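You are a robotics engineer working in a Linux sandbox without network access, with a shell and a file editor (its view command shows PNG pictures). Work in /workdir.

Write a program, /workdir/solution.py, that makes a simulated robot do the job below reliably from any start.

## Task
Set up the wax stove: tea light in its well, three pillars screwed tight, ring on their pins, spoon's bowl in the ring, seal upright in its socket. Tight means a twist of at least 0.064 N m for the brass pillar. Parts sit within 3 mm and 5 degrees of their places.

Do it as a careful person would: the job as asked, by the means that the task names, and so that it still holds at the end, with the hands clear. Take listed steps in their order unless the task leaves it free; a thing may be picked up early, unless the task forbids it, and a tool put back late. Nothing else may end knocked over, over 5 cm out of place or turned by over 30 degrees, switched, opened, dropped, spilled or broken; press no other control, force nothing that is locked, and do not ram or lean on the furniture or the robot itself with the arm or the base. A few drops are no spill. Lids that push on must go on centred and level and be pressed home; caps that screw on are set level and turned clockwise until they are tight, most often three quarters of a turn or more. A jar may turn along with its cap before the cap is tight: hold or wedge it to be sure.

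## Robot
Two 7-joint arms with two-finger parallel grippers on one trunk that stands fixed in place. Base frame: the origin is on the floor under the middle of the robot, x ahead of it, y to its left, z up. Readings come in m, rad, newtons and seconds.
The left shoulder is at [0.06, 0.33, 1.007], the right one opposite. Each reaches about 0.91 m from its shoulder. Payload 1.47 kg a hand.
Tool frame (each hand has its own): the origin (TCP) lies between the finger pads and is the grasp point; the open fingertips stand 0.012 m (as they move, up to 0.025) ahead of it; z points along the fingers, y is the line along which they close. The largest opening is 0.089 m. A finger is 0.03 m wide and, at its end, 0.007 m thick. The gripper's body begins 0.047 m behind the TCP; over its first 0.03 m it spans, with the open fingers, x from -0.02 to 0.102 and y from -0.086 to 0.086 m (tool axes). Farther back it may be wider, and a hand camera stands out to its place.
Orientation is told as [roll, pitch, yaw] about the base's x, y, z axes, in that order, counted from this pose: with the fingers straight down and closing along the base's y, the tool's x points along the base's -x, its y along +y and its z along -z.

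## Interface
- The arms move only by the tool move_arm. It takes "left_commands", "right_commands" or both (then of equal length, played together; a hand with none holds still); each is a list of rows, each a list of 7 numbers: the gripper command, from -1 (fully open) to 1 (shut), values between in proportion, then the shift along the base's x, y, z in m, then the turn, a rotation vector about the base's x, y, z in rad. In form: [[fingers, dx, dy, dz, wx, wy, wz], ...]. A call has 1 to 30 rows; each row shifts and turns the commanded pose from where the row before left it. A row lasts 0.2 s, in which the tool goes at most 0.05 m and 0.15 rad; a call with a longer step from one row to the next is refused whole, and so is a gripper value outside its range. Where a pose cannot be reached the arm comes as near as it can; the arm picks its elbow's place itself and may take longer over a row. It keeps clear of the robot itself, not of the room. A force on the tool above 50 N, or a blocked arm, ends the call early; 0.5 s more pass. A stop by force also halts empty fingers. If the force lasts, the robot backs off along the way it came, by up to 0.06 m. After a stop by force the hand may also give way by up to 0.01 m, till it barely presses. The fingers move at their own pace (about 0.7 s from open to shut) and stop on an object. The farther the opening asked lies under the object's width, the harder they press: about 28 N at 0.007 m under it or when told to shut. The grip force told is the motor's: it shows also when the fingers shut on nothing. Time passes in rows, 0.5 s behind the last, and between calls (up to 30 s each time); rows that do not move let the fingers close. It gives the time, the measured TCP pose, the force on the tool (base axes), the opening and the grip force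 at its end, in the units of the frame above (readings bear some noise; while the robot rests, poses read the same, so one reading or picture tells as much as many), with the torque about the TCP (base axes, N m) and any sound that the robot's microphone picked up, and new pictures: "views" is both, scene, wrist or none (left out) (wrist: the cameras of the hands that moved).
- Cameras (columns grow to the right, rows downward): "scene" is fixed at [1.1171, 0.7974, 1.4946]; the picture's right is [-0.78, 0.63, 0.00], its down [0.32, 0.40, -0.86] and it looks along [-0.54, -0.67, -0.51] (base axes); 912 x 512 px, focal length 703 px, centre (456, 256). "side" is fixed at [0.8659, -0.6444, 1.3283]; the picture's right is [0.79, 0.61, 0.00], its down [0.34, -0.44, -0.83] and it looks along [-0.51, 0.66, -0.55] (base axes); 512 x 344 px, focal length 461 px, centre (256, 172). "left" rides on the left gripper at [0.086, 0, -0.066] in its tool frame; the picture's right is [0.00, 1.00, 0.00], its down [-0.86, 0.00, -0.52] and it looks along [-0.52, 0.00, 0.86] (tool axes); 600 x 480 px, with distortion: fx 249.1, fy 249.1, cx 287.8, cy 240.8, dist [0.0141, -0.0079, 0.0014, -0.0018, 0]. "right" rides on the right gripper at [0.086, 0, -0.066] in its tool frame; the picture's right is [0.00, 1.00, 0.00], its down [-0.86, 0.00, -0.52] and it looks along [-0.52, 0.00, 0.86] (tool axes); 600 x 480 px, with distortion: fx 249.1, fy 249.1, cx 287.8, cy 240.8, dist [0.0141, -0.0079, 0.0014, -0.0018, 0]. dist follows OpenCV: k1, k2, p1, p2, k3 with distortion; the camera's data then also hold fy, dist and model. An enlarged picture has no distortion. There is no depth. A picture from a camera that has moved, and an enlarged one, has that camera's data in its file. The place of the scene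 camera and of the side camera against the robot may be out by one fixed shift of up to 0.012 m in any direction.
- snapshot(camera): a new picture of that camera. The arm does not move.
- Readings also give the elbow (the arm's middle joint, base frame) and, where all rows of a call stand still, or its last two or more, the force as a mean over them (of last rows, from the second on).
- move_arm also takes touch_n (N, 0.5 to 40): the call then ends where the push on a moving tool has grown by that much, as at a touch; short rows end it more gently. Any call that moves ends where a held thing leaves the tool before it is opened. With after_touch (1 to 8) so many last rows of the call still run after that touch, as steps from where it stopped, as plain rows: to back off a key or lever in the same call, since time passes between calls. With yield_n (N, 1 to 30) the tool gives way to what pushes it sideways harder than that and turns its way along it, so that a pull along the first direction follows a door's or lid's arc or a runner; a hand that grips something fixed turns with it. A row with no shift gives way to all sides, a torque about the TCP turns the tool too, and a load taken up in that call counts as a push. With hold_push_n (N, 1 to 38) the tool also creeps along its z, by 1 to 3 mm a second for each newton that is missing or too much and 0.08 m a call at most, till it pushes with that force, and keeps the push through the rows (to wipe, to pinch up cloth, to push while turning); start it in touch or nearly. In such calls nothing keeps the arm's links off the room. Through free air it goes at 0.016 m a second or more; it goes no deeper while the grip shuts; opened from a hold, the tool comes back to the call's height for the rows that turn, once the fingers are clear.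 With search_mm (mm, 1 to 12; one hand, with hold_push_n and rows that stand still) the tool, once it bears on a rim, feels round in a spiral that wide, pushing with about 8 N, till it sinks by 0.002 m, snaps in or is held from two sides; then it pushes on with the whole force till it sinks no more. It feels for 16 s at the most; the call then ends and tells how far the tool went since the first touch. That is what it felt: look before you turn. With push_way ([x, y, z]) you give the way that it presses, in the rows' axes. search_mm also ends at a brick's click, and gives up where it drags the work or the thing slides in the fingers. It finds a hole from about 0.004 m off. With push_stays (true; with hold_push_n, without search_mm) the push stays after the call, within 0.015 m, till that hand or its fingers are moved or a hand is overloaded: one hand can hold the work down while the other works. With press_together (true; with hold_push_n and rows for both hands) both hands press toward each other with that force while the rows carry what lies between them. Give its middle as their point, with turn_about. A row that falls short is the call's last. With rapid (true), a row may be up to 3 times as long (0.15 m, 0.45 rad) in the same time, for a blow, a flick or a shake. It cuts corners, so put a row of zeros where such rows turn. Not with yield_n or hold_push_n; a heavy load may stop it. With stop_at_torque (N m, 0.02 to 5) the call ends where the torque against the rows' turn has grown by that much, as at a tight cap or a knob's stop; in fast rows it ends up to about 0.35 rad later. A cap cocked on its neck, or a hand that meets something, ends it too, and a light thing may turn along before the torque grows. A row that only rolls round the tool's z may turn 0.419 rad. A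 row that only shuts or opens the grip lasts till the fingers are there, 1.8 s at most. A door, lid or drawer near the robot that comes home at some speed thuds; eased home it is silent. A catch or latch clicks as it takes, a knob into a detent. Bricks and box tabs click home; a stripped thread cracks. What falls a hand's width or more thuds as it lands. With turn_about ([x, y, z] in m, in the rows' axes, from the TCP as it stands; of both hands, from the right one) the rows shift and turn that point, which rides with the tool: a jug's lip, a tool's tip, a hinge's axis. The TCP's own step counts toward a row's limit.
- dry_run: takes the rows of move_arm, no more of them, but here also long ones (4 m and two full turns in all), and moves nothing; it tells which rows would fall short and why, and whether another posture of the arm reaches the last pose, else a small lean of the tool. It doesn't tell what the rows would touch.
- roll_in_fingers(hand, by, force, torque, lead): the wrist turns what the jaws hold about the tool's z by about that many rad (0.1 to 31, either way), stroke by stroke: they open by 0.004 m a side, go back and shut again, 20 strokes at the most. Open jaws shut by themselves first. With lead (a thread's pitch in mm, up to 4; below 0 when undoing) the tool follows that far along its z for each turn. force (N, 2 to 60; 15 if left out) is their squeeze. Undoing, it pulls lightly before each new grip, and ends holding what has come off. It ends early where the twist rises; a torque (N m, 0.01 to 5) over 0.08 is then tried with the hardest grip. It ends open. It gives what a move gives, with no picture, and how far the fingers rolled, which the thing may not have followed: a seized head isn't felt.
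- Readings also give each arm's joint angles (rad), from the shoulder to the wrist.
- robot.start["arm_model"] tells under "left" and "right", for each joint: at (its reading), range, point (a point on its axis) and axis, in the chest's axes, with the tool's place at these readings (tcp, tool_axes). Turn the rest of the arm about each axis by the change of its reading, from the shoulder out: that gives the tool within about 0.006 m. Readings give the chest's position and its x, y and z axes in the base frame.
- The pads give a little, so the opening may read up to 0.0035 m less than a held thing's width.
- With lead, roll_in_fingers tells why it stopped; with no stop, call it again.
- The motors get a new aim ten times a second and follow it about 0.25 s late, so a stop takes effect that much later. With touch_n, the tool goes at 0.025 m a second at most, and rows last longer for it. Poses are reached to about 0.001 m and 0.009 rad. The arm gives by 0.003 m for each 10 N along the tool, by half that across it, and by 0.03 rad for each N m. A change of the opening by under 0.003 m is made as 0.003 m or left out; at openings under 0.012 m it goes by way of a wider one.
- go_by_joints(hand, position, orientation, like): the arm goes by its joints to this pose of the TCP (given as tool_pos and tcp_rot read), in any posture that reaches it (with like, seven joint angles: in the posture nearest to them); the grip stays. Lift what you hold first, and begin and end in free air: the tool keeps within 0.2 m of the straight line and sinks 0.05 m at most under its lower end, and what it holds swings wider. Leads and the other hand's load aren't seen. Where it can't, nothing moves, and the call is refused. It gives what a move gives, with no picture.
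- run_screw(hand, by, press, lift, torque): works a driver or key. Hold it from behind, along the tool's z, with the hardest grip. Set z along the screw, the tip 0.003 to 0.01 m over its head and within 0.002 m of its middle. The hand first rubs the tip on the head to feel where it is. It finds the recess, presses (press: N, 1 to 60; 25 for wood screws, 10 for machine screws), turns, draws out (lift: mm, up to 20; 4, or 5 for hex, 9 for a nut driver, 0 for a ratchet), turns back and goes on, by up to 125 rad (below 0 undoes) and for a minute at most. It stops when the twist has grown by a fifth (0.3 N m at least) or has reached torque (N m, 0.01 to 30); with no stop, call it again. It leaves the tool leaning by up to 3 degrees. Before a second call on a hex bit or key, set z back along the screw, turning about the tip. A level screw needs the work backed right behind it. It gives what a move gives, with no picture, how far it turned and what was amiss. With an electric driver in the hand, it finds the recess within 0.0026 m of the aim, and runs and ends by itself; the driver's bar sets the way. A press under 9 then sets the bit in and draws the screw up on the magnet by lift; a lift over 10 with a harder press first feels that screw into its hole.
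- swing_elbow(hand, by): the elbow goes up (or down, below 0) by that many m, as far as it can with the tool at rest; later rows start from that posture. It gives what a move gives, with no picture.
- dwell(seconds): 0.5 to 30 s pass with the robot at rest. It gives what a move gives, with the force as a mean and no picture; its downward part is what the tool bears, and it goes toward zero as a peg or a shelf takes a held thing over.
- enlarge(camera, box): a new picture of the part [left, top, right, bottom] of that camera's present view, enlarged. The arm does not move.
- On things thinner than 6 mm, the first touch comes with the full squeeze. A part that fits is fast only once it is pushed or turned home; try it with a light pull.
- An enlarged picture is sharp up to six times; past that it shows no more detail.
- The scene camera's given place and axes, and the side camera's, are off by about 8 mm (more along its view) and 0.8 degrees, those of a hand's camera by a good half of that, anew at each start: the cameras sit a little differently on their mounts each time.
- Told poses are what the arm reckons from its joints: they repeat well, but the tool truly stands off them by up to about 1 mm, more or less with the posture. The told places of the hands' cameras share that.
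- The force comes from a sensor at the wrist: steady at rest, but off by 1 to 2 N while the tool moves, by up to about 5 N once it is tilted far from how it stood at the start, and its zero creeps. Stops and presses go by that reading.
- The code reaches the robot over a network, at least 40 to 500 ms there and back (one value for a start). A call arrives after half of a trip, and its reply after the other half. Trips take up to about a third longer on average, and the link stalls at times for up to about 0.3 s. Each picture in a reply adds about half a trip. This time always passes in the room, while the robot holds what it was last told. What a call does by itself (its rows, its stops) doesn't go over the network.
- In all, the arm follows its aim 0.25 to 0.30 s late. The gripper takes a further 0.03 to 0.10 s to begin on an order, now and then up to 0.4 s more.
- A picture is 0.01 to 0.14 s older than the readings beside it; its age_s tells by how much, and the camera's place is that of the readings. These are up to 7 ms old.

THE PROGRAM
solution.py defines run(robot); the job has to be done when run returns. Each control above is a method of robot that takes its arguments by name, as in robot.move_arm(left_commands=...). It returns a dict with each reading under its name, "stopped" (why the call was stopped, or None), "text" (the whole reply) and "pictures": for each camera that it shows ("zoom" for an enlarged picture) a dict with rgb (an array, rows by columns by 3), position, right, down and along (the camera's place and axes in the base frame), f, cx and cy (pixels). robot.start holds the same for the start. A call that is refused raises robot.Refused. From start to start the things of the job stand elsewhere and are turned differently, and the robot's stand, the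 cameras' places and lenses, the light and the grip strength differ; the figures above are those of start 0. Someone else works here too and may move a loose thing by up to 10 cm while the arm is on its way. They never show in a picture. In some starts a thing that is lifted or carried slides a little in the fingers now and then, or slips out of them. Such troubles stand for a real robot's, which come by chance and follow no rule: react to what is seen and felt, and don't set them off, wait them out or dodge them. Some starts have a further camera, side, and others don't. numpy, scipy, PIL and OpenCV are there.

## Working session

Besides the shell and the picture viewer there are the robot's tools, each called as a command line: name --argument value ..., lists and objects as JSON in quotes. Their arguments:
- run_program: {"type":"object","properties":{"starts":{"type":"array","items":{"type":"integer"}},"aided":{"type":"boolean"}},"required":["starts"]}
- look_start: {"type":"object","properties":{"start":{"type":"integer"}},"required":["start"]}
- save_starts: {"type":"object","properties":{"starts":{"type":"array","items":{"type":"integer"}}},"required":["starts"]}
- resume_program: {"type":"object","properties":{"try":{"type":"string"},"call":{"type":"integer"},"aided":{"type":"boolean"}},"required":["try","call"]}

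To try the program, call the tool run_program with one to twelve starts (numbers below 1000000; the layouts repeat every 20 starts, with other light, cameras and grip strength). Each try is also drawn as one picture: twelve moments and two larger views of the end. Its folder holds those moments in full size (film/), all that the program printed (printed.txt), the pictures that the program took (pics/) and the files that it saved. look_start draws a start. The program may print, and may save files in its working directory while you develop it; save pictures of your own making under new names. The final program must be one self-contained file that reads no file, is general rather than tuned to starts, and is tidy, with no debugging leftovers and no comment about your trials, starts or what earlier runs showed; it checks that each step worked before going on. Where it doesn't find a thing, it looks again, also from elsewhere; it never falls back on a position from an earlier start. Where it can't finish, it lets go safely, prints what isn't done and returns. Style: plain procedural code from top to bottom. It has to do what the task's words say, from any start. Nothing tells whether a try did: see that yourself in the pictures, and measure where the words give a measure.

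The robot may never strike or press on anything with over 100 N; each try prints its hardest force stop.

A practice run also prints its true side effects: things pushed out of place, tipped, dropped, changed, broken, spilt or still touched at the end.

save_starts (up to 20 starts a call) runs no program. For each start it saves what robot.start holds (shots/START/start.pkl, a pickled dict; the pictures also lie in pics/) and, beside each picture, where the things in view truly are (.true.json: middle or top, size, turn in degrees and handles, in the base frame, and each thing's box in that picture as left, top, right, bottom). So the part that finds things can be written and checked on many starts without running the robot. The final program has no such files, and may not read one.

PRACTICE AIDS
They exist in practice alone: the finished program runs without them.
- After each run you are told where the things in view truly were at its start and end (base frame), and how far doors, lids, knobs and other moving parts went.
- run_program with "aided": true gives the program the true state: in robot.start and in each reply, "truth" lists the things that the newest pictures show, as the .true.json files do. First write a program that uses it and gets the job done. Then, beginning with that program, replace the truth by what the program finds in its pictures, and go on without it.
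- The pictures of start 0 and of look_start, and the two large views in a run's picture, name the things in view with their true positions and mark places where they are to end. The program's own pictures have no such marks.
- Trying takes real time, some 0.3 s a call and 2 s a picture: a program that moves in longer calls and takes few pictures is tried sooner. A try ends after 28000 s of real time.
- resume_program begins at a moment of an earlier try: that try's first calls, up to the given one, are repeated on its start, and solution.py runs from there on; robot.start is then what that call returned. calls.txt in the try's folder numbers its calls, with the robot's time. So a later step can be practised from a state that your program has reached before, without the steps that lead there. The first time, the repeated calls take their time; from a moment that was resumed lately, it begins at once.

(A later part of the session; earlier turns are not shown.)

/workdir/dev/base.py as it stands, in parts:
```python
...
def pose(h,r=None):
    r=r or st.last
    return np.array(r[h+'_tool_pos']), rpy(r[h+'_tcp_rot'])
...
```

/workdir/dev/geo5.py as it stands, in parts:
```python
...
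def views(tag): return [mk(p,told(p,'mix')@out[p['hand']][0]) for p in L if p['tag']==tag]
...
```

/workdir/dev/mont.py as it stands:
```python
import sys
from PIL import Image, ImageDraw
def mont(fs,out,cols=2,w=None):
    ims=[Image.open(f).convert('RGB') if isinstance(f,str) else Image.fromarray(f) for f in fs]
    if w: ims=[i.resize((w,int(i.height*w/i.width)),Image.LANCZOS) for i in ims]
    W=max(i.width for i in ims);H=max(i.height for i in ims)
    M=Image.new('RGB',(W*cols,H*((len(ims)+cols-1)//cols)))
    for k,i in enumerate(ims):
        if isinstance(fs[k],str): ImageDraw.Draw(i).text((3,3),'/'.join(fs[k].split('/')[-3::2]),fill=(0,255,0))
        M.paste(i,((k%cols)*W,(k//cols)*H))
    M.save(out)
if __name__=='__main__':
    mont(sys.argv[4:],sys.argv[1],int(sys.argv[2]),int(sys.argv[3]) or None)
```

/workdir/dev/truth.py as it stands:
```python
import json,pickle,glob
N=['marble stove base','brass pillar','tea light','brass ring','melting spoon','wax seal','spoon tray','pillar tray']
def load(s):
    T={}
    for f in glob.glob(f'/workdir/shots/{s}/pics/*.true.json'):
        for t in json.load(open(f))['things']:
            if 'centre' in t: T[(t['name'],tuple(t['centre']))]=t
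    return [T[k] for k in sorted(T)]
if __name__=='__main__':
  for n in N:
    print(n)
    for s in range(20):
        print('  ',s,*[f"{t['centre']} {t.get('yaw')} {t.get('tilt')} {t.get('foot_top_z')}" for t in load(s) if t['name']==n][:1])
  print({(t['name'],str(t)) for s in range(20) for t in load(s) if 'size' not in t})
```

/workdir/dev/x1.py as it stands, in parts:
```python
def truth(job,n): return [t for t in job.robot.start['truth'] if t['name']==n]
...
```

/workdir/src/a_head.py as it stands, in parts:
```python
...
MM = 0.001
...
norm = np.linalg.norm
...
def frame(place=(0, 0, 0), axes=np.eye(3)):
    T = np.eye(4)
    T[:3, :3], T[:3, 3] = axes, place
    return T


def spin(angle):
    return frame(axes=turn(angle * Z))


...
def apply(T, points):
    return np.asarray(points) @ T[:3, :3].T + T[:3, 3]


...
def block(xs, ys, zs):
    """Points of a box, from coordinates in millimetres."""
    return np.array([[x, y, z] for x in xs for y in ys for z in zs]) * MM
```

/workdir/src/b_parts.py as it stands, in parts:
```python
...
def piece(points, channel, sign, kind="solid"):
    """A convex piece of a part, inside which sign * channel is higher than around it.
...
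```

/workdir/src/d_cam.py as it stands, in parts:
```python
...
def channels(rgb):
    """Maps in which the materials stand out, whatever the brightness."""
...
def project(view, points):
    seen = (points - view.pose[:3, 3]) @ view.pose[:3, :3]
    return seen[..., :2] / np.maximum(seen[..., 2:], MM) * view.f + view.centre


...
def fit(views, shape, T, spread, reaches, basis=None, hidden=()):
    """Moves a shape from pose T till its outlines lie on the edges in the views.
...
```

run_program --starts '[20,21,22,23,24,26,27,28,29,31,33,39]'

```text
start 20: the program ran to its end; ended at 27 s after 20 calls; force stops 0; side effects: none; picture: runs/008_start20/film.png
truly, at the start (base frame, m): marble stove base middle [0.606, -0.042, 0.776], turned 142.0 degrees; tea light middle [0.587, 0.295, 0.767], turned -77.0 degrees; brass ring middle [0.537, -0.264, 0.783], turned -82.0 degrees; melting spoon middle [0.465, -0.301, 0.784], turned -82.0 degrees; wax seal middle [0.578, -0.333, 0.809], turned 131.0 degrees; brass pillar middle [0.564, 0.24, 0.796], turned -93.0 degrees; brass pillar middle [0.56, 0.185, 0.796], turned -93.0 degrees; brass pillar middle [0.557, 0.13, 0.796], turned -93.0 degrees; spoon tray middle [0.514, -0.307, 0.772], turned -82.0 degrees; pillar tray middle [0.525, 0.187, 0.767], turned -93.0 degrees; brush cap middle [0.7, -0.357, 0.768], turned 10.0 degrees; mixing saucer middle [0.725, -0.49, 0.768], turned -90.0 degrees; lemon pencil middle [0.788, 0.164, 0.769], turned -119.0 degrees; water brush middle [0.762, -0.128, 0.769], turned -123.0 degrees; yellow pencil middle [0.795, 0.159, 0.769], turned -119.0 degrees; orange pencil middle [0.802, 0.155, 0.769], turned -119.0 degrees
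truly, at the end (base frame, m): marble stove base middle [0.606, -0.042, 0.776], turned 142.0 degrees; tea light middle [0.587, 0.295, 0.767], turned -77.0 degrees; brass ring middle [0.537, -0.264, 0.783], turned -82.0 degrees; melting spoon middle [0.465, -0.301, 0.784], turned -82.0 degrees; wax seal middle [0.578, -0.333, 0.809], turned 131.0 degrees; brass pillar middle [0.564, 0.24, 0.796], turned -93.0 degrees; brass pillar middle [0.56, 0.185, 0.796], turned -93.0 degrees; brass pillar middle [0.557, 0.13, 0.796], turned -93.0 degrees; spoon tray middle [0.514, -0.307, 0.772], turned -82.0 degrees; water brush middle [0.762, -0.128, 0.769], turned -123.0 degrees; brush cap middle [0.7, -0.357, 0.768], turned 10.0 degrees; scrap paper middle [0.841, -0.292, 0.763], its own corners [[0.74, -0.213, 0.763], [0.727, -0.352, 0.763], [0.942, -0.371, 0.763], [0.955, -0.232, 0.763]], 100% lying open; birthday card middle [0.9, -0.115, 0.763], its own corners [[0.781, -0.067, 0.763], [0.807, -0.204, 0.763], [1.019, -0.164, 0.763], [0.993, -0.027, 0.763]], 100% lying open; craft mat middle [0.888, -0.063, 0.761], turned -90.0 degrees; pillar tray middle [0.525, 0.187, 0.767], turned -93.0 degrees

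start 21: the program ran to its end; ended at 39 s after 21 calls; force stops 0; side effects: none; picture: runs/008_start21/film.png
truly, at the start (base frame, m): marble stove base middle [0.627, -0.05, 0.774], turned -47.0 degrees; tea light middle [0.541, 0.19, 0.768], turned 151.0 degrees; brass ring middle [0.669, -0.272, 0.783], turned -90.0 degrees; melting spoon middle [0.536, -0.35, 0.776], turned 136.0 degrees; wax seal middle [0.649, -0.358, 0.809], turned 141.0 degrees; brass pillar middle [0.694, 0.232, 0.796], turned -95.0 degrees; brass pillar middle [0.689, 0.177, 0.796], turned -95.0 degrees; brass pillar middle [0.685, 0.122, 0.796], turned -95.0 degrees; pillar tray middle [0.655, 0.18, 0.767], turned -95.0 degrees
truly, at the end (base frame, m): marble stove base middle [0.627, -0.05, 0.774], turned -47.0 degrees; tea light middle [0.541, 0.19, 0.768], turned 151.0 degrees; brass ring middle [0.669, -0.272, 0.783], turned -90.0 degrees; melting spoon middle [0.536, -0.35, 0.776], turned 136.0 degrees; wax seal middle [0.649, -0.358, 0.809], turned 141.0 degrees; brass pillar middle [0.694, 0.232, 0.796], turned -95.0 degrees; brass pillar middle [0.689, 0.177, 0.796], turned -95.0 degrees; brass pillar middle [0.685, 0.122, 0.796], turned -95.0 degrees; spoon tray middle [0.642, -0.312, 0.772], turned -90.0 degrees; water brush middle [0.862, -0.127, 0.769], turned -89.0 degrees; brush cap middle [0.8, -0.357, 0.768], turned 10.0 degrees; pillar tray middle [0.655, 0.18, 0.767], turned -95.0 degrees

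start 22: the program ran to its end; ended at 32 s after 20 calls; force stops 0; side effects: none; picture: runs/008_start22/film.png
truly, at the start (base frame, m): marble stove base middle [0.46, 0.138, 0.774], turned 12.0 degrees; tea light middle [0.447, 0.309, 0.775], turned 156.0 degrees; brass ring middle [0.533, -0.048, 0.783], turned -93.0 degrees; melting spoon middle [0.425, -0.079, 0.783], turned 85.0 degrees; wax seal middle [0.562, -0.229, 0.801], turned 176.0 degrees; brass pillar middle [0.533, 0.41, 0.796], turned -104.0 degrees; brass pillar middle [0.52, 0.357, 0.796], turned -104.0 degrees; brass pillar middle [0.506, 0.304, 0.796], turned -104.0 degrees; spoon tray middle [0.502, -0.087, 0.772], turned -93.0 degrees; pillar tray middle [0.486, 0.365, 0.767], turned -104.0 degrees; brush cap middle [0.65, -0.207, 0.768], turned 10.0 degrees; lemon pencil middle [0.738, 0.314, 0.769], turned -119.0 degrees; yellow pencil middle [0.745, 0.31, 0.769], turned -119.0 degrees; orange pencil middle [0.752, 0.305, 0.769], turned -119.0 degrees; water brush middle [0.712, 0.023, 0.769], turned -89.0 degrees; scarlet pencil middle [0.759, 0.301, 0.769], turned -119.0 degrees
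truly, at the end (base frame, m): marble stove base middle [0.46, 0.138, 0.774], turned 12.0 degrees; tea light middle [0.447, 0.309, 0.775], turned 156.0 degrees; brass ring middle [0.533, -0.048, 0.783], turned -93.0 degrees; melting spoon middle [0.425, -0.079, 0.783], turned 85.0 degrees; wax seal middle [0.562, -0.229, 0.801], turned 176.0 degrees; brass pillar middle [0.533, 0.41, 0.796], turned -104.0 degrees; brass pillar middle [0.52, 0.357, 0.796], turned -104.0 degrees; brass pillar middle [0.506, 0.304, 0.796], turned -104.0 degrees; brush cap middle [0.65, -0.207, 0.768], turned 10.0 degrees; spoon tray middle [0.502, -0.087, 0.772], turned -93.0 degrees; water brush middle [0.712, 0.023, 0.769], turned -89.0 degrees; mixing saucer middle [0.675, -0.34, 0.768], turned -90.0 degrees; scrap paper middle [0.791, -0.142, 0.763], its own corners [[0.69, -0.062, 0.763], [0.677, -0.202, 0.763], [0.893, -0.221, 0.763], [0.905, -0.082, 0.763]], 100% lying open; pillar tray middle [0.486, 0.365, 0.767], turned -104.0 degrees; sponge middle [0.66, -0.47, 0.776]; birthday card middle [0.85, 0.035, 0.763], its own corners [[0.731, 0.084, 0.763], [0.757, -0.054, 0.763], [0.969, -0.014, 0.763], [0.943, 0.123, 0.763]], 100% lying open

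start 23: the program ran to its end; ended at 30 s after 20 calls; force stops 0; side effects: none; picture: runs/008_start23/film.png
truly, at the start (base frame, m): marble stove base middle [0.536, 0.13, 0.774], turned -161.0 degrees; tea light middle [0.526, 0.347, 0.775], turned 62.0 degrees; brass ring middle [0.551, -0.064, 0.783], turned -99.0 degrees; melting spoon middle [0.416, -0.151, 0.773], turned 175.0 degrees; wax seal middle [0.574, -0.239, 0.801], turned -153.0 degrees; brass pillar middle [0.555, 0.439, 0.796], turned -75.0 degrees; brass pillar middle [0.569, 0.386, 0.796], turned -75.0 degrees; brass pillar middle [0.584, 0.333, 0.796], turned -75.0 degrees; spoon tray middle [0.517, -0.099, 0.772], turned -99.0 degrees; pillar tray middle [0.536, 0.377, 0.767], turned -75.0 degrees; brush cap middle [0.7, -0.207, 0.768], turned 10.0 degrees; mixing saucer middle [0.725, -0.34, 0.768], turned -90.0 degrees
truly, at the end (base frame, m): marble stove base middle [0.536, 0.13, 0.774], turned -161.0 degrees; tea light middle [0.526, 0.347, 0.775], turned 62.0 degrees; brass ring middle [0.551, -0.064, 0.783], turned -99.0 degrees; melting spoon middle [0.416, -0.151, 0.773], turned 175.0 degrees; wax seal middle [0.574, -0.239, 0.801], turned -153.0 degrees; brass pillar middle [0.555, 0.439, 0.796], turned -75.0 degrees; brass pillar middle [0.569, 0.386, 0.796], turned -75.0 degrees; brass pillar middle [0.584, 0.333, 0.796], turned -75.0 degrees; spoon tray middle [0.517, -0.099, 0.772], turned -99.0 degrees; brush cap middle [0.7, -0.207, 0.768], turned 10.0 degrees; mixing saucer middle [0.725, -0.34, 0.768], turned -90.0 degrees; water brush middle [0.762, 0.022, 0.769], turned -89.0 degrees; scrap paper middle [0.841, -0.142, 0.763], its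 own corners [[0.74, -0.063, 0.763], [0.727, -0.202, 0.763], [0.942, -0.221, 0.763], [0.955, -0.082, 0.763]], 100% lying open; pillar tray middle [0.536, 0.377, 0.767], turned -75.0 degrees; sponge middle [0.71, -0.47, 0.776]

start 24: the program ran to its end; ended at 39 s after 21 calls; force stops 0; side effects: none; picture: runs/008_start24/film.png
truly, at the start (base frame, m): marble stove base middle [0.609, 0.052, 0.774], turned -95.0 degrees; tea light middle [0.553, 0.387, 0.775], turned 42.0 degrees; brass ring middle [0.608, -0.144, 0.783], turned -92.0 degrees; melting spoon middle [0.494, -0.11, 0.767], turned -100.0 degrees; wax seal middle [0.558, -0.287, 0.801], turned 68.0 degrees; brass pillar middle [0.627, 0.369, 0.796], turned -108.0 degrees; brass pillar middle [0.61, 0.317, 0.796], turned -108.0 degrees; brass pillar middle [0.593, 0.265, 0.796], turned -108.0 degrees; spoon tray middle [0.578, -0.183, 0.772], turned -92.0 degrees; pillar tray middle [0.577, 0.328, 0.767], turned -108.0 degrees
truly, at the end (base frame, m): marble stove base middle [0.609, 0.052, 0.774], turned -95.0 degrees; tea light middle [0.553, 0.387, 0.775], turned 42.0 degrees; brass ring middle [0.608, -0.144, 0.783], turned -92.0 degrees; melting spoon middle [0.494, -0.11, 0.767], turned -100.0 degrees; wax seal middle [0.558, -0.287, 0.801], turned 68.0 degrees; brass pillar middle [0.627, 0.369, 0.796], turned -108.0 degrees; brass pillar middle [0.61, 0.317, 0.796], turned -108.0 degrees; brass pillar middle [0.593, 0.265, 0.796], turned -108.0 degrees; spoon tray middle [0.578, -0.183, 0.772], turned -92.0 degrees; brush cap middle [0.75, -0.257, 0.768], turned 10.0 degrees; water brush middle [0.812, -0.028, 0.769], turned -89.0 degrees; mixing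 saucer middle [0.775, -0.39, 0.768], turned -90.0 degrees; pillar tray middle [0.577, 0.328, 0.767], turned -108.0 degrees; scrap paper middle [0.891, -0.192, 0.763], its own corners [[0.79, -0.113, 0.763], [0.777, -0.252, 0.763], [0.992, -0.271, 0.763], [1.005, -0.132, 0.763]], 100% lying open

start 26: the program ran to its end; ended at 30 s after 20 calls; force stops 0; side effects: none; picture: runs/008_start26/film.png
truly, at the start (base frame, m): marble stove base middle [0.543, 0.142, 0.776], turned -8.0 degrees; tea light middle [0.468, 0.358, 0.775], turned 26.0 degrees; brass ring middle [0.519, -0.06, 0.783], turned -84.0 degrees; melting spoon middle [0.435, -0.182, 0.776], turned -18.0 degrees; wax seal middle [0.456, -0.104, 0.809], turned -73.0 degrees; brass pillar middle [0.503, 0.399, 0.796], turned -76.0 degrees; brass pillar middle [0.517, 0.346, 0.796], turned -76.0 degrees; brass pillar middle [0.53, 0.292, 0.796], turned -76.0 degrees; spoon tray middle [0.495, -0.103, 0.772], turned -84.0 degrees; pillar tray middle [0.483, 0.337, 0.767], turned -76.0 degrees; brush cap middle [0.65, -0.207, 0.768], turned 10.0 degrees; water brush middle [0.712, 0.022, 0.769], turned -126.0 degrees; scrap paper middle [0.791, -0.142, 0.763], its own corners [[0.69, -0.063, 0.763], [0.677, -0.202, 0.763], [0.892, -0.221, 0.763], [0.905, -0.082, 0.763]], 100% lying open; mixing saucer middle [0.675, -0.34, 0.768], turned -90.0 degrees
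truly, at the end (base frame, m): marble stove base middle [0.543, 0.142, 0.776], turned -8.0 degrees; tea light middle [0.468, 0.358, 0.775], turned 26.0 degrees; brass ring middle [0.519, -0.06, 0.783], turned -84.0 degrees; melting spoon middle [0.435, -0.182, 0.776], turned -18.0 degrees; wax seal middle [0.456, -0.104, 0.809], turned -73.0 degrees; brass pillar middle [0.503, 0.399, 0.796], turned -76.0 degrees; brass pillar middle [0.517, 0.346, 0.796], turned -76.0 degrees; brass pillar middle [0.53, 0.292, 0.796], turned -76.0 degrees; brush cap middle [0.65, -0.207, 0.768], turned 10.0 degrees; spoon tray middle [0.495, -0.103, 0.772], turned -84.0 degrees; water brush middle [0.712, 0.022, 0.769], turned -126.0 degrees; mixing saucer middle [0.675, -0.34, 0.768], turned -90.0 degrees; scrap paper middle [0.791, -0.142, 0.763], its own corners [[0.69, -0.063, 0.763], [0.677, -0.202, 0.763], [0.892, -0.221, 0.763], [0.905, -0.082, 0.763]], 100% lying open; pillar tray middle [0.483, 0.337, 0.767], turned -76.0 degrees; sponge middle [0.66, -0.47, 0.776]; birthday card middle [0.85, 0.035, 0.763], its own corners [[0.731, 0.083, 0.763], [0.757, -0.054, 0.763], [0.969, -0.014, 0.763], [0.943, 0.123, 0.763]], 100% lying open

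start 27: the program ran to its end; ended at 36 s after 21 calls; force stops 0; side effects: none; picture: runs/008_start27/film.png
truly, at the start (base frame, m): marble stove base middle [0.585, 0.052, 0.774], turned 129.0 degrees; tea light middle [0.558, 0.371, 0.775], turned 144.0 degrees; brass ring middle [0.618, -0.145, 0.783], turned -90.0 degrees; melting spoon middle [0.491, -0.21, 0.767], turned 94.0 degrees; wax seal middle [0.689, -0.193, 0.801], turned 57.0 degrees; brass pillar middle [0.612, 0.366, 0.796], turned -88.0 degrees; brass pillar middle [0.615, 0.311, 0.796], turned -88.0 degrees; brass pillar middle [0.617, 0.256, 0.796], turned -88.0 degrees; spoon tray middle [0.59, -0.185, 0.772], turned -90.0 degrees; brush cap middle [0.75, -0.257, 0.768], turned 10.0 degrees
truly, at the end (base frame, m): marble stove base middle [0.585, 0.052, 0.774], turned 129.0 degrees; tea light middle [0.558, 0.371, 0.775], turned 144.0 degrees; brass ring middle [0.618, -0.145, 0.783], turned -90.0 degrees; melting spoon middle [0.491, -0.21, 0.767], turned 94.0 degrees; wax seal middle [0.689, -0.193, 0.801], turned 57.0 degrees; brass pillar middle [0.612, 0.366, 0.796], turned -88.0 degrees; brass pillar middle [0.615, 0.311, 0.796], turned -88.0 degrees; brass pillar middle [0.617, 0.256, 0.796], turned -88.0 degrees; spoon tray middle [0.59, -0.185, 0.772], turned -90.0 degrees; brush cap middle [0.75, -0.257, 0.768], turned 10.0 degrees; water brush middle [0.812, -0.028, 0.769], turned -89.0 degrees; mixing saucer middle [0.775, -0.39, 0.768], turned -90.0 degrees; scrap paper middle [0.891, -0.192, 0.763], its own corners [[0.79, -0.113, 0.763], [0.777, -0.252, 0.763], [0.992, -0.271, 0.763], [1.005, -0.132, 0.763]], 100% lying open; pillar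 tray middle [0.58, 0.31, 0.767], turned -88.0 degrees

start 28: the program ran to its end; ended at 31 s after 20 calls; force stops 0; side effects: none; picture: runs/008_start28/film.png
truly, at the start (base frame, m): marble stove base middle [0.633, 0.015, 0.776], turned 178.0 degrees; tea light middle [0.505, 0.237, 0.775], turned 157.0 degrees; brass ring middle [0.572, -0.162, 0.783], turned -91.0 degrees; melting spoon middle [0.57, -0.283, 0.779], turned -145.0 degrees; wax seal middle [0.419, -0.173, 0.801], turned 134.0 degrees; brass pillar middle [0.599, 0.319, 0.796], turned -91.0 degrees; brass pillar middle [0.598, 0.264, 0.796], turned -91.0 degrees; brass pillar middle [0.597, 0.209, 0.796], turned -91.0 degrees; spoon tray middle [0.543, -0.201, 0.772], turned -91.0 degrees; brush cap middle [0.7, -0.257, 0.768], turned 10.0 degrees; pillar tray middle [0.563, 0.265, 0.767], turned -91.0 degrees; mixing saucer middle [0.725, -0.39, 0.768], turned -90.0 degrees; water brush middle [0.762, -0.028, 0.769], turned -119.0 degrees
truly, at the end (base frame, m): marble stove base middle [0.633, 0.015, 0.776], turned 178.0 degrees; tea light middle [0.505, 0.237, 0.775], turned 157.0 degrees; brass ring middle [0.572, -0.162, 0.783], turned -91.0 degrees; melting spoon middle [0.57, -0.283, 0.779], turned -145.0 degrees; wax seal middle [0.419, -0.173, 0.801], turned 134.0 degrees; brass pillar middle [0.599, 0.319, 0.796], turned -91.0 degrees; brass pillar middle [0.598, 0.264, 0.796], turned -91.0 degrees; brass pillar middle [0.597, 0.209, 0.796], turned -91.0 degrees; spoon tray middle [0.543, -0.201, 0.772], turned -91.0 degrees; brush cap middle [0.7, -0.257, 0.768], turned 10.0 degrees; water brush middle [0.762, -0.028, 0.769], turned -119.0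 degrees; scrap paper middle [0.841, -0.192, 0.763], its own corners [[0.74, -0.113, 0.763], [0.727, -0.252, 0.763], [0.942, -0.271, 0.763], [0.955, -0.132, 0.763]], 100% lying open; mixing saucer middle [0.725, -0.39, 0.768], turned -90.0 degrees; pillar tray middle [0.563, 0.265, 0.767], turned -91.0 degrees; birthday card middle [0.9, -0.015, 0.763], its own corners [[0.781, 0.033, 0.763], [0.807, -0.104, 0.763], [1.019, -0.064, 0.763], [0.993, 0.073, 0.763]], 100% lying open

start 29: the program ran to its end; ended at 34 s after 20 calls; force stops 0; side effects: none; picture: runs/008_start29/film.png
truly, at the start (base frame, m): marble stove base middle [0.613, -0.022, 0.776], turned -95.0 degrees; tea light middle [0.481, 0.248, 0.775], turned -55.0 degrees; brass ring middle [0.538, -0.198, 0.783], turned -86.0 degrees; melting spoon middle [0.464, -0.23, 0.784], turned -86.0 degrees; wax seal middle [0.634, -0.202, 0.801], turned -119.0 degrees; brass pillar middle [0.529, 0.315, 0.796], turned -64.0 degrees; brass pillar middle [0.553, 0.265, 0.796], turned -64.0 degrees; brass pillar middle [0.577, 0.216, 0.796], turned -64.0 degrees; spoon tray middle [0.513, -0.239, 0.772], turned -86.0 degrees; pillar tray middle [0.522, 0.25, 0.767], turned -64.0 degrees; brush cap middle [0.7, -0.307, 0.768], turned 10.0 degrees
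truly, at the end (base frame, m): marble stove base middle [0.613, -0.022, 0.776], turned -95.0 degrees; tea light middle [0.481, 0.248, 0.775], turned -55.0 degrees; brass ring middle [0.538, -0.198, 0.783], turned -86.0 degrees; melting spoon middle [0.464, -0.23, 0.784], turned -86.0 degrees; wax seal middle [0.634, -0.202, 0.801], turned -119.0 degrees; brass pillar middle [0.529, 0.315, 0.796], turned -64.0 degrees; brass pillar middle [0.553, 0.265, 0.796], turned -64.0 degrees; brass pillar middle [0.577, 0.216, 0.796], turned -64.0 degrees; spoon tray middle [0.513, -0.239, 0.772], turned -86.0 degrees; water brush middle [0.762, -0.078, 0.769], turned -128.0 degrees; brush cap middle [0.7, -0.307, 0.768], turned 10.0 degrees; scrap paper middle [0.841, -0.242, 0.763], its own corners [[0.74, -0.163, 0.763], [0.727, -0.302, 0.763], [0.942, -0.321, 0.763], [0.955, -0.182, 0.763]], 100% lying open; pillar tray middle [0.522, 0.25, 0.767], turned -64.0 degrees; mixing saucer middle [0.725, -0.44, 0.768], turned -90.0 degrees; birthday card middle [0.9, -0.065, 0.763], its own corners [[0.781, -0.017, 0.763], [0.807, -0.154, 0.763], [1.019, -0.114, 0.763], [0.993, 0.023, 0.763]], 100% lying open; craft mat middle [0.888, -0.013, 0.761], turned -90.0 degrees

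start 31: the program ran to its end; ended at 37 s after 21 calls; force stops 0; side effects: none; picture: runs/008_start31/film.png
truly, at the start (base frame, m): marble stove base middle [0.622, -0.039, 0.774], turned -14.0 degrees; tea light middle [0.692, 0.125, 0.768], turned 39.0 degrees; brass ring middle [0.66, -0.192, 0.783], turned -89.0 degrees; melting spoon middle [0.608, -0.28, 0.78], turned 12.0 degrees; wax seal middle [0.637, -0.344, 0.801], turned -166.0 degrees; brass pillar middle [0.673, 0.331, 0.796], turned -88.0 degrees; brass pillar middle [0.675, 0.276, 0.796], turned -88.0 degrees; brass pillar middle [0.676, 0.221, 0.796], turned -88.0 degrees; chipboard gift tag middle [0.81, 0.635, 0.761], turned -82.0 degrees; spoon tray middle [0.633, -0.233, 0.772], turned -89.0 degrees
truly, at the end (base frame, m): marble stove base middle [0.622, -0.039, 0.774], turned -14.0 degrees; tea light middle [0.692, 0.125, 0.768], turned 39.0 degrees; brass ring middle [0.66, -0.192, 0.783], turned -89.0 degrees; melting spoon middle [0.608, -0.28, 0.78], turned 12.0 degrees; wax seal middle [0.637, -0.344, 0.801], turned -166.0 degrees; brass pillar middle [0.673, 0.331, 0.796], turned -88.0 degrees; brass pillar middle [0.675, 0.276, 0.796], turned -88.0 degrees; brass pillar middle [0.676, 0.221, 0.796], turned -88.0 degrees; spoon tray middle [0.633, -0.233, 0.772], turned -89.0 degrees; brush cap middle [0.8, -0.307, 0.768], turned 10.0 degrees; water brush middle [0.862, -0.077, 0.769], turned -89.0 degrees

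start 33: the program ran to its end; ended at 35 s after 21 calls; force stops 0; side effects: none; picture: runs/008_start33/film.png
truly, at the start (base frame, m): marble stove base middle [0.466, -0.102, 0.774], turned -165.0 degrees; tea light middle [0.41, 0.162, 0.775], turned 58.0 degrees; brass ring middle [0.517, -0.29, 0.783], turned -97.0 degrees; melting spoon middle [0.399, -0.337, 0.774], turned 121.0 degrees; wax seal middle [0.484, -0.36, 0.809], turned -77.0 degrees; brass pillar middle [0.492, 0.252, 0.796], turned -84.0 degrees; brass pillar middle [0.498, 0.198, 0.796], turned -84.0 degrees; brass pillar middle [0.504, 0.143, 0.796], turned -84.0 degrees; spoon tray middle [0.485, -0.326, 0.772], turned -97.0 degrees; pillar tray middle [0.463, 0.194, 0.767], turned -84.0 degrees; brush cap middle [0.65, -0.357, 0.768], turned 10.0 degrees; water brush middle [0.712, -0.127, 0.769], turned -89.0 degrees; lemon pencil middle [0.738, 0.164, 0.769], turned -119.0 degrees; mixing saucer middle [0.675, -0.49, 0.768], turned -90.0 degrees; yellow pencil middle [0.745, 0.16, 0.769], turned -119.0 degrees; orange pencil middle [0.752, 0.155, 0.769], turned -119.0 degrees
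truly, at the end (base frame, m): marble stove base middle [0.466, -0.102, 0.774], turned -165.0 degrees; tea light middle [0.41, 0.162, 0.775], turned 58.0 degrees; brass ring middle [0.517, -0.29, 0.783], turned -97.0 degrees; melting spoon middle [0.399, -0.337, 0.774], turned 121.0 degrees; wax seal middle [0.484, -0.36, 0.809], turned -77.0 degrees; brass pillar middle [0.492, 0.252, 0.796], turned -84.0 degrees; brass pillar middle [0.498, 0.198, 0.796], turned -84.0 degrees; brass pillar middle [0.504, 0.143, 0.796], turned -84.0 degrees; water brush middle [0.712, -0.127, 0.769], turned -89.0 degrees; spoon tray middle [0.485, -0.326, 0.772], turned -97.0 degrees; brush cap middle [0.65, -0.357, 0.768], turned 10.0 degrees; scrap paper middle [0.791, -0.292, 0.763], its own corners [[0.69, -0.212, 0.763], [0.677, -0.352, 0.763], [0.893, -0.371, 0.763], [0.905, -0.232, 0.763]], 100% lying open; birthday card middle [0.85, -0.115, 0.763], its own corners [[0.731, -0.066, 0.763], [0.757, -0.204, 0.763], [0.969, -0.164, 0.763], [0.943, -0.027, 0.763]], 100% lying open; craft mat middle [0.839, -0.062, 0.761], turned -90.0 degrees; pillar tray middle [0.463, 0.194, 0.767], turned -84.0 degrees; water jar middle [0.927, -0.203, 0.788], turned -90.0 degrees

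start 39: the program ran to its end; ended at 30 s after 20 calls; force stops 0; side effects: none; picture: runs/008_start39/film.png
truly, at the start (base frame, m): marble stove base middle [0.68, 0.043, 0.776], turned -7.0 degrees; tea light middle [0.603, 0.367, 0.775], turned 22.0 degrees; brass ring middle [0.651, -0.111, 0.783], turned -78.0 degrees; melting spoon middle [0.549, -0.247, 0.767], turned -84.0 degrees; wax seal middle [0.639, -0.184, 0.809], turned 162.0 degrees; brass pillar middle [0.678, 0.418, 0.796], turned -105.0 degrees; brass pillar middle [0.664, 0.365, 0.796], turned -105.0 degrees; brass pillar middle [0.649, 0.312, 0.796], turned -105.0 degrees; pillar tray middle [0.63, 0.374, 0.767], turned -105.0 degrees; spoon tray middle [0.632, -0.156, 0.772], turned -78.0 degrees; lemon pencil middle [0.888, 0.314, 0.769], turned -119.0 degrees
truly, at the end (base frame, m): marble stove base middle [0.68, 0.043, 0.776], turned -7.0 degrees; tea light middle [0.603, 0.367, 0.775], turned 22.0 degrees; brass ring middle [0.651, -0.111, 0.783], turned -78.0 degrees; melting spoon middle [0.549, -0.247, 0.767], turned -84.0 degrees; wax seal middle [0.639, -0.184, 0.809], turned 162.0 degrees; brass pillar middle [0.678, 0.418, 0.796], turned -105.0 degrees; brass pillar middle [0.664, 0.365, 0.796], turned -105.0 degrees; brass pillar middle [0.649, 0.312, 0.796], turned -105.0 degrees; spoon tray middle [0.632, -0.156, 0.772], turned -78.0 degrees; brush cap middle [0.8, -0.207, 0.768], turned 10.0 degrees; mixing saucer middle [0.825, -0.34, 0.768], turned -90.0 degrees; water brush middle [0.862, 0.022, 0.769], turned -125.0 degrees; pillar tray middle [0.63, 0.374, 0.767], turned -105.0 degrees
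```

```bash
cd /workdir; ls runs; for d in runs/0*_start[23]?; do tail -1 $d/dbg.txt; done; cat runs/*_start20/dbg.txt | cut -c1-1500
```

```text
002_start1
003_start0
004_start5
005_start3
006_start5
007_start5
008_start20
008_start21
008_start22
008_start23
008_start24
008_start26
008_start27
008_start28
008_start29
008_start31
008_start33
008_start39
  26.7 1798110987.317108
  38.9 1798111030.1621635
  31.7 1798110985.7541437
  29.9 1798111058.0601387
  38.9 1798111029.0884676
  29.4 1798110987.7172546
  35.7 1798110991.794091
  30.7 1798111022.7079437
  33.0 1798111060.5244594
  37.0 1798111030.6142986
  34.4 1798111062.6152031
  29.4 1798111054.758506
 {'left_tool_pos': [0.4435, 0.1324, 1.0324], 'left_elbow': [0.073, 0.3439, 1.3039], 'right_tool_pos': [0.4328, -0.3068, 1.0058], 'right_elbow': [0.044, -0.482, 1.2631]} ['scene', 'right', 'left', 'side'] {'at': [0.87441, -0.17191, -0.36844, 2.02476, -0.0637, 1.2788, -2.61241], 'range': [[-3.05433, 3.05433], [-2.02458, 2.05949], [-3.05433, 3.05433], [-0.05236, 3.15905], [-3.05433, 3.05433], [-1.65806, 3.10669], [-3.05433, 3.05433]], 'point': [[0.06, 0.33, 0.0], [0.06, 0.33, 0.0], [0.0278, 0.3685, 0.2887], [0.0733, 0.3436, 0.2971], [0.3781, 0.171, 0.2723], [0.3781, 0.171, 0.2723], [0.4436, 0.1326, 0.1752]], 'axis': [[0.0, 0.0, -1.0], [0.7671, 0.6415, 0.0], [0.1098, -0.1313, -0.9852], [0.488, 0.8707, -0.0616], [-0.8264, 0.4836, 0.2886], [0.5049, 0.8632, -0.0006], [0.0009, 0.0002, 1.0]], 'slides': [False, False, False, False, False, False, False], 'tcp': [0.4435, 0.1326, 0.0254], 'tool_axes': [[-1.0, 0.0001, 0.0009], [0.0001, 1.0, -0.0002], [-0.0009, -0.0002, -1.0]]}
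   2.5 #1 mv8 r  [ 330.1 -419.7 1080. ] F [0.1, -0.1, -0.4] gap 88.9 0.2 j7 -1.82 
   4.0 #2 mv4 l  [ 460.    -2.9 1039.7] F [0.3, 0.2, 0.3] gap 88.9 0.1 j7 -2.452 
   8.1 #5 mv13 l  [ 572.7  -88.2 1039.6] F [-0.1, -0.1, -0.1] gap 88.9 0.2 j7 -1.018  left hand out of reach, approached as far as the arm can: row 11 (row 11: the arm is stretched; short by 0.004 m and 0.052 rad)
  11.4 #8 mv6 l  [ 618.2  162.8 1038.5] F [0.2, -0.4, -0.3] gap 88.9 0.0 j7 -0.763 
  15.9 #11 mv13 l  [ 449.4  203.3 1038.7] F [0.0, -0.3, 0.2] gap 88.9 0.0 j7 -2.257 
  19.2 #14 mv6 l  [ 328.8  420.8 1079.3] F [-0.2, -0.2, 0.1] gap 88.9 0.0 j7 -1.899 
  21.1 #15 mv6 r  [ 418.  -196.2 1039.6] F [0.4, -0.3, 0.0] gap 88.9 0.0 j7 -2.157 
  25.6 #18 mv13 r  [ 585.3 -150.3 1039.7] F [0.0, 0.0, 0.0] gap 88.9 0.0 j7 -0.756 
  26.7 1798110987.317108
```

```bash
cd /workdir
cat > dev/lib.py <<'E'
import sys,pickle,glob,os
sys.path.insert(0,'/workdir/dev')
for _f in sorted(glob.glob('/workdir/src/[a-y]_*.py')): exec(compile(open(_f).read(),_f,'exec'))
from truth import load as truth
from mont import mont
np.set_printoptions(suppress=True,linewidth=200,precision=2)
def records(f):
    out=[]
    with open(f,'rb') as h:
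        while True:
            try: out.append(pickle.load(h))
            except EOFError: return out
def mkview(d):
    v=SimpleNamespace(**d); v.rgb=cv2.imdecode(d['jpg'],1); v.maps=channels(v.rgb); return v
def views_of(run,ns=None): return [mkview(d) for d in records(run+'/views.pkl') if ns is None or d['n'] in ns]
def show(T): return '%s ax %s yaw %.1f'%(T[:3,3]*1e3,np.degrees(T[:2,2]),np.degrees(np.arctan2(T[1,0],T[0,0])))
E
python3 - <<'E'
exec(open('dev/lib.py').read())
ims=[]
for s in (20,21,22,23,24,26,27,28,29,31,33,39):
    V=views_of(f'runs/008_start{s}')
    ims.append(V[[2,4,0,5,3,1][len(ims)%6]].rgb)
mont(ims,'dev/m.png',3,560)
E
```

```text
(no output)
```

View /workdir/dev/m.png

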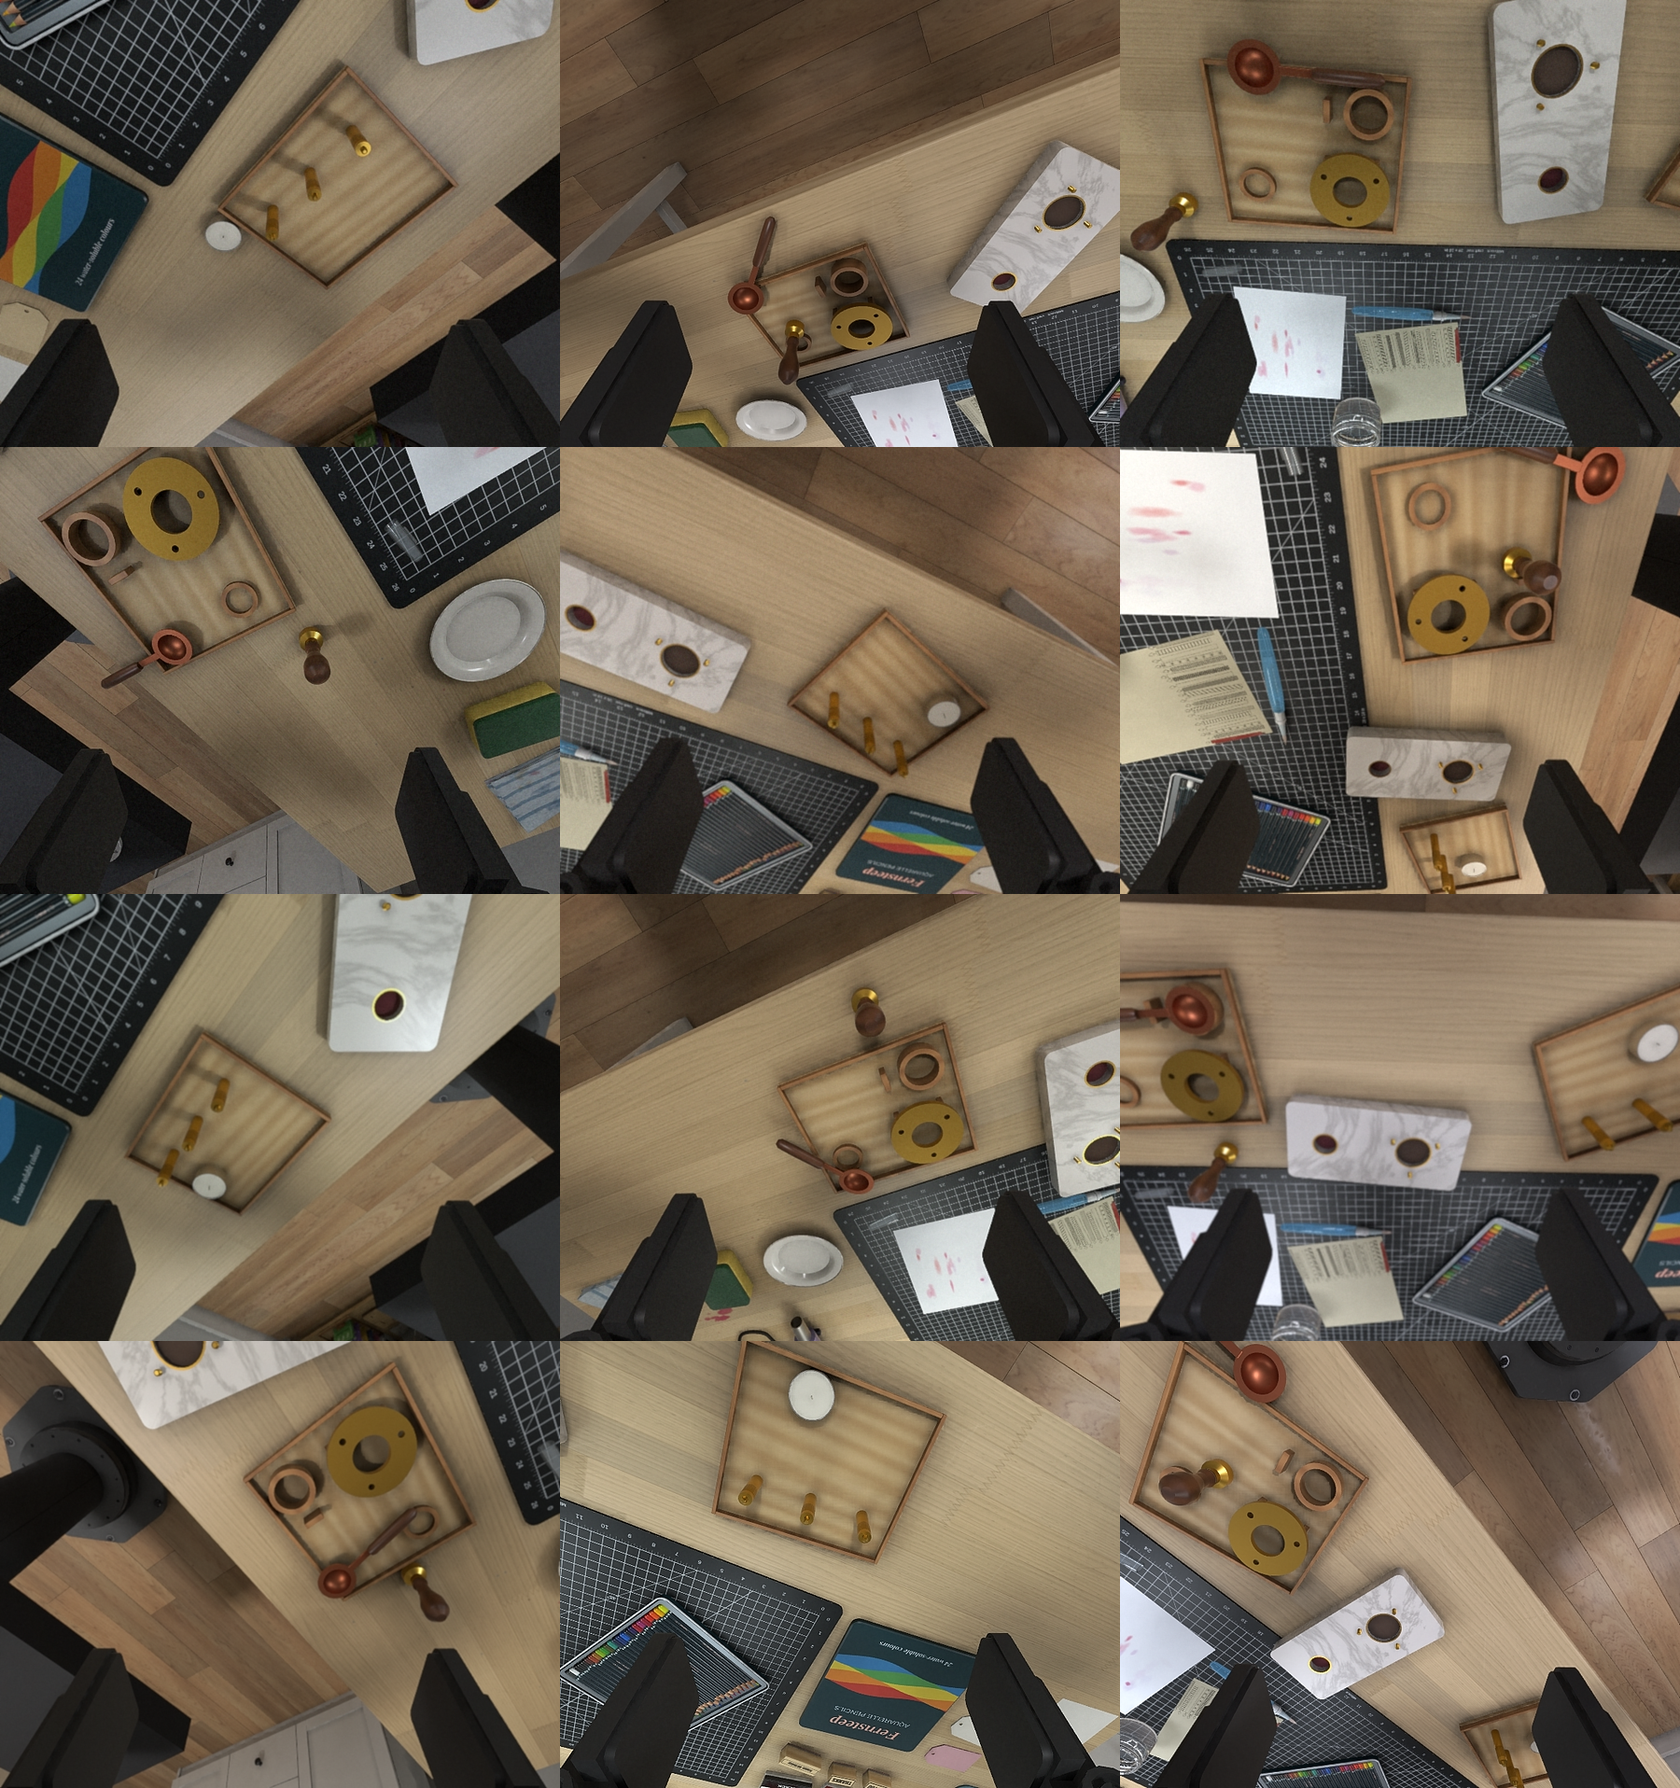

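```bash
cd /workdir && python3 - <<'E'
exec(open('dev/lib.py').read())
ims=[]
for s in (20,21,22,23,24,26,27,28,29,31,33,39):
    V=views_of(f'runs/008_start{s}')
    t=[t for t in truth(s%20) if t['name']=='melting spoon'][0]
    best=None
    for v in V:
        p=project(v,np.array(t['centre'])); d=norm(np.array(t['centre'])-v.pose[:3,3])
        if 70<p[0]<530 and 70<p[1]<330 and (best is None or d<best[0]): best=(d,p,v)
    d,p,v=best; r=.085*v.f/d; k=200/r
    ims.append(cv2.warpAffine(v.rgb,np.array([[k,0,200-k*p[0]],[0,k,200-k*p[1]]]),(400,400),flags=cv2.INTER_CUBIC))
    print(s,t['tilt'],t['foot_top_z'])
mont(ims,'dev/m.png',4)
E
```

```text
20 0 [0.773, 0.795]
21 15 [0.749, 0.803]
22 5 [0.766, 0.8]
23 8 [0.752, 0.793]
24 5 [0.75, 0.784]
26 8 [0.756, 0.796]
27 15 [0.745, 0.789]
28 11 [0.76, 0.798]
29 0 [0.773, 0.795]
31 6 [0.763, 0.798]
33 8 [0.754, 0.794]
39 15 [0.745, 0.789]
```

View /workdir/dev/m.png

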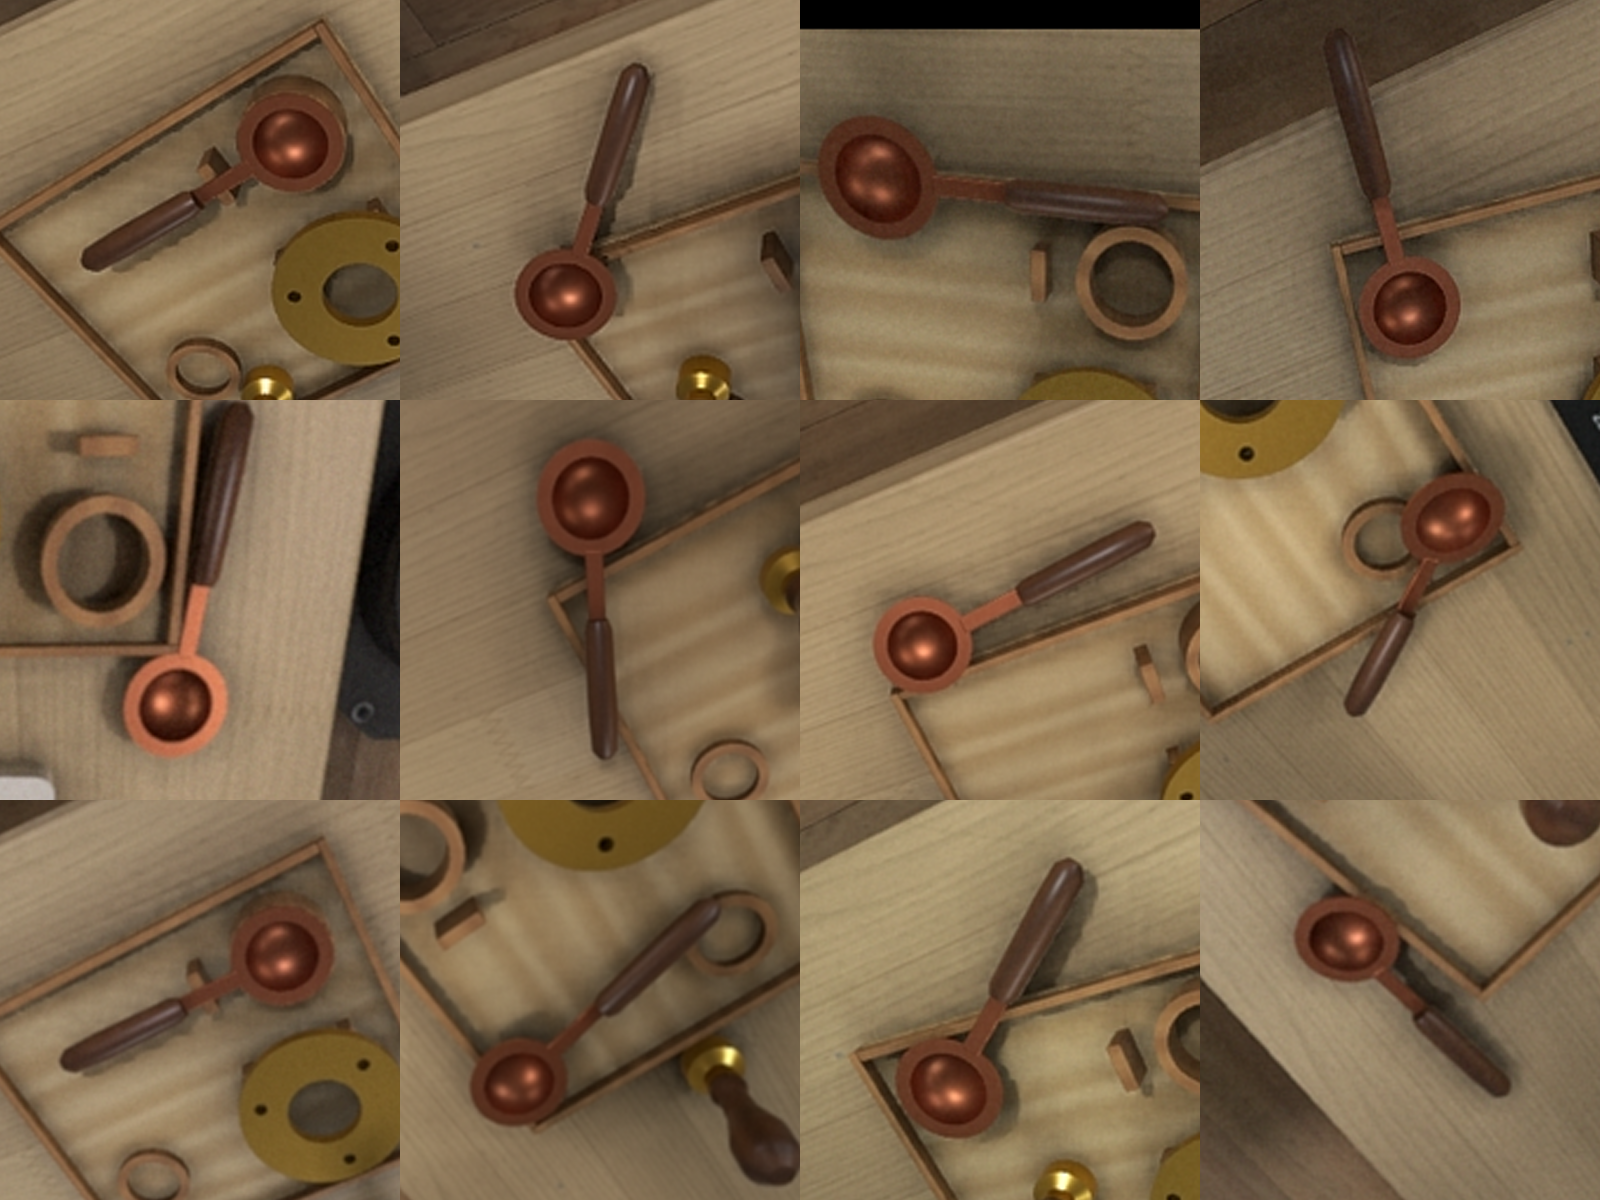

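```bash
cd /workdir && python3 - <<'E'
exec(open('dev/lib.py').read())
tray=[piece(block((-90,90),(-80,80),(0,16)),"red",1)]
ims=[]
for s,k in ((24,1),(23,5),(27,5),(39,5),(22,0),(26,1)):
    v=views_of(f'runs/008_start{s}')[k]
    t=[t for t in truth(s%20) if t['name']=='spoon tray'][0]
    T=frame(np.r_[t['centre'][:2],.759])@spin(np.radians(t['yaw']))
    T2,q=fit([v],tray,T,[.01]*3+[.003,.003,.03],[8,5,3,2,1.5]); print(show(T),show(T2),q)
    g=np.mgrid[-90:90:.33,-100:100:.33]
    P=np.stack([g[1],-g[0],np.full_like(g[0],16 if len(ims)<3 else 26)],-1)*MM
    px=project(v,apply(T2,P)).astype(np.float32)
    im=cv2.remap(v.rgb,px[...,0],px[...,1],cv2.INTER_CUBIC)
    for x in range(-80,100,20): cv2.line(im,(int((x+100)/.33),0),(int((x+100)/.33),600),(0,255,255),1); cv2.putText(im,str(x),(int((x+100)/.33),12),0,.4,(0,0,255))
    for y in range(-80,90,20): cv2.line(im,(0,int((90-y)/.33)),(610,int((90-y)/.33)),(0,255,255),1); cv2.putText(im,str(y),(0,int((90-y)/.33)),0,.4,(0,0,255))
    ims.append(im)
mont(ims,'dev/m.png',3)
E
```

```text
[ 578. -183.  759.] ax [0. 0.] yaw -92.0 [ 577.94 -185.97  763.82] ax [ 0. -0.] yaw -92.2 0.74
[517. -99. 759.] ax [0. 0.] yaw -99.0 [511.91 -96.18 759.86] ax [ 0. -0.] yaw -99.0 0.5977011494252874
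[ 590. -185.  759.] ax [0. 0.] yaw -90.0 [ 596.25 -186.76  762.64] ax [-0.01  0.  ] yaw -90.2 0.845360824742268
[ 632. -156.  759.] ax [0. 0.] yaw -78.0 [ 636.5  -157.71  761.88] ax [0.   0.01] yaw -77.3 0.88
[502. -87. 759.] ax [0. 0.] yaw -93.0 [499.32 -86.47 763.51] ax [0.01 0.01] yaw -93.7 0.76
[ 495. -103.  759.] ax [0. 0.] yaw -84.0 [ 495.84 -101.86  761.97] ax [0.01 0.01] yaw -84.4 0.8795180722891566
```

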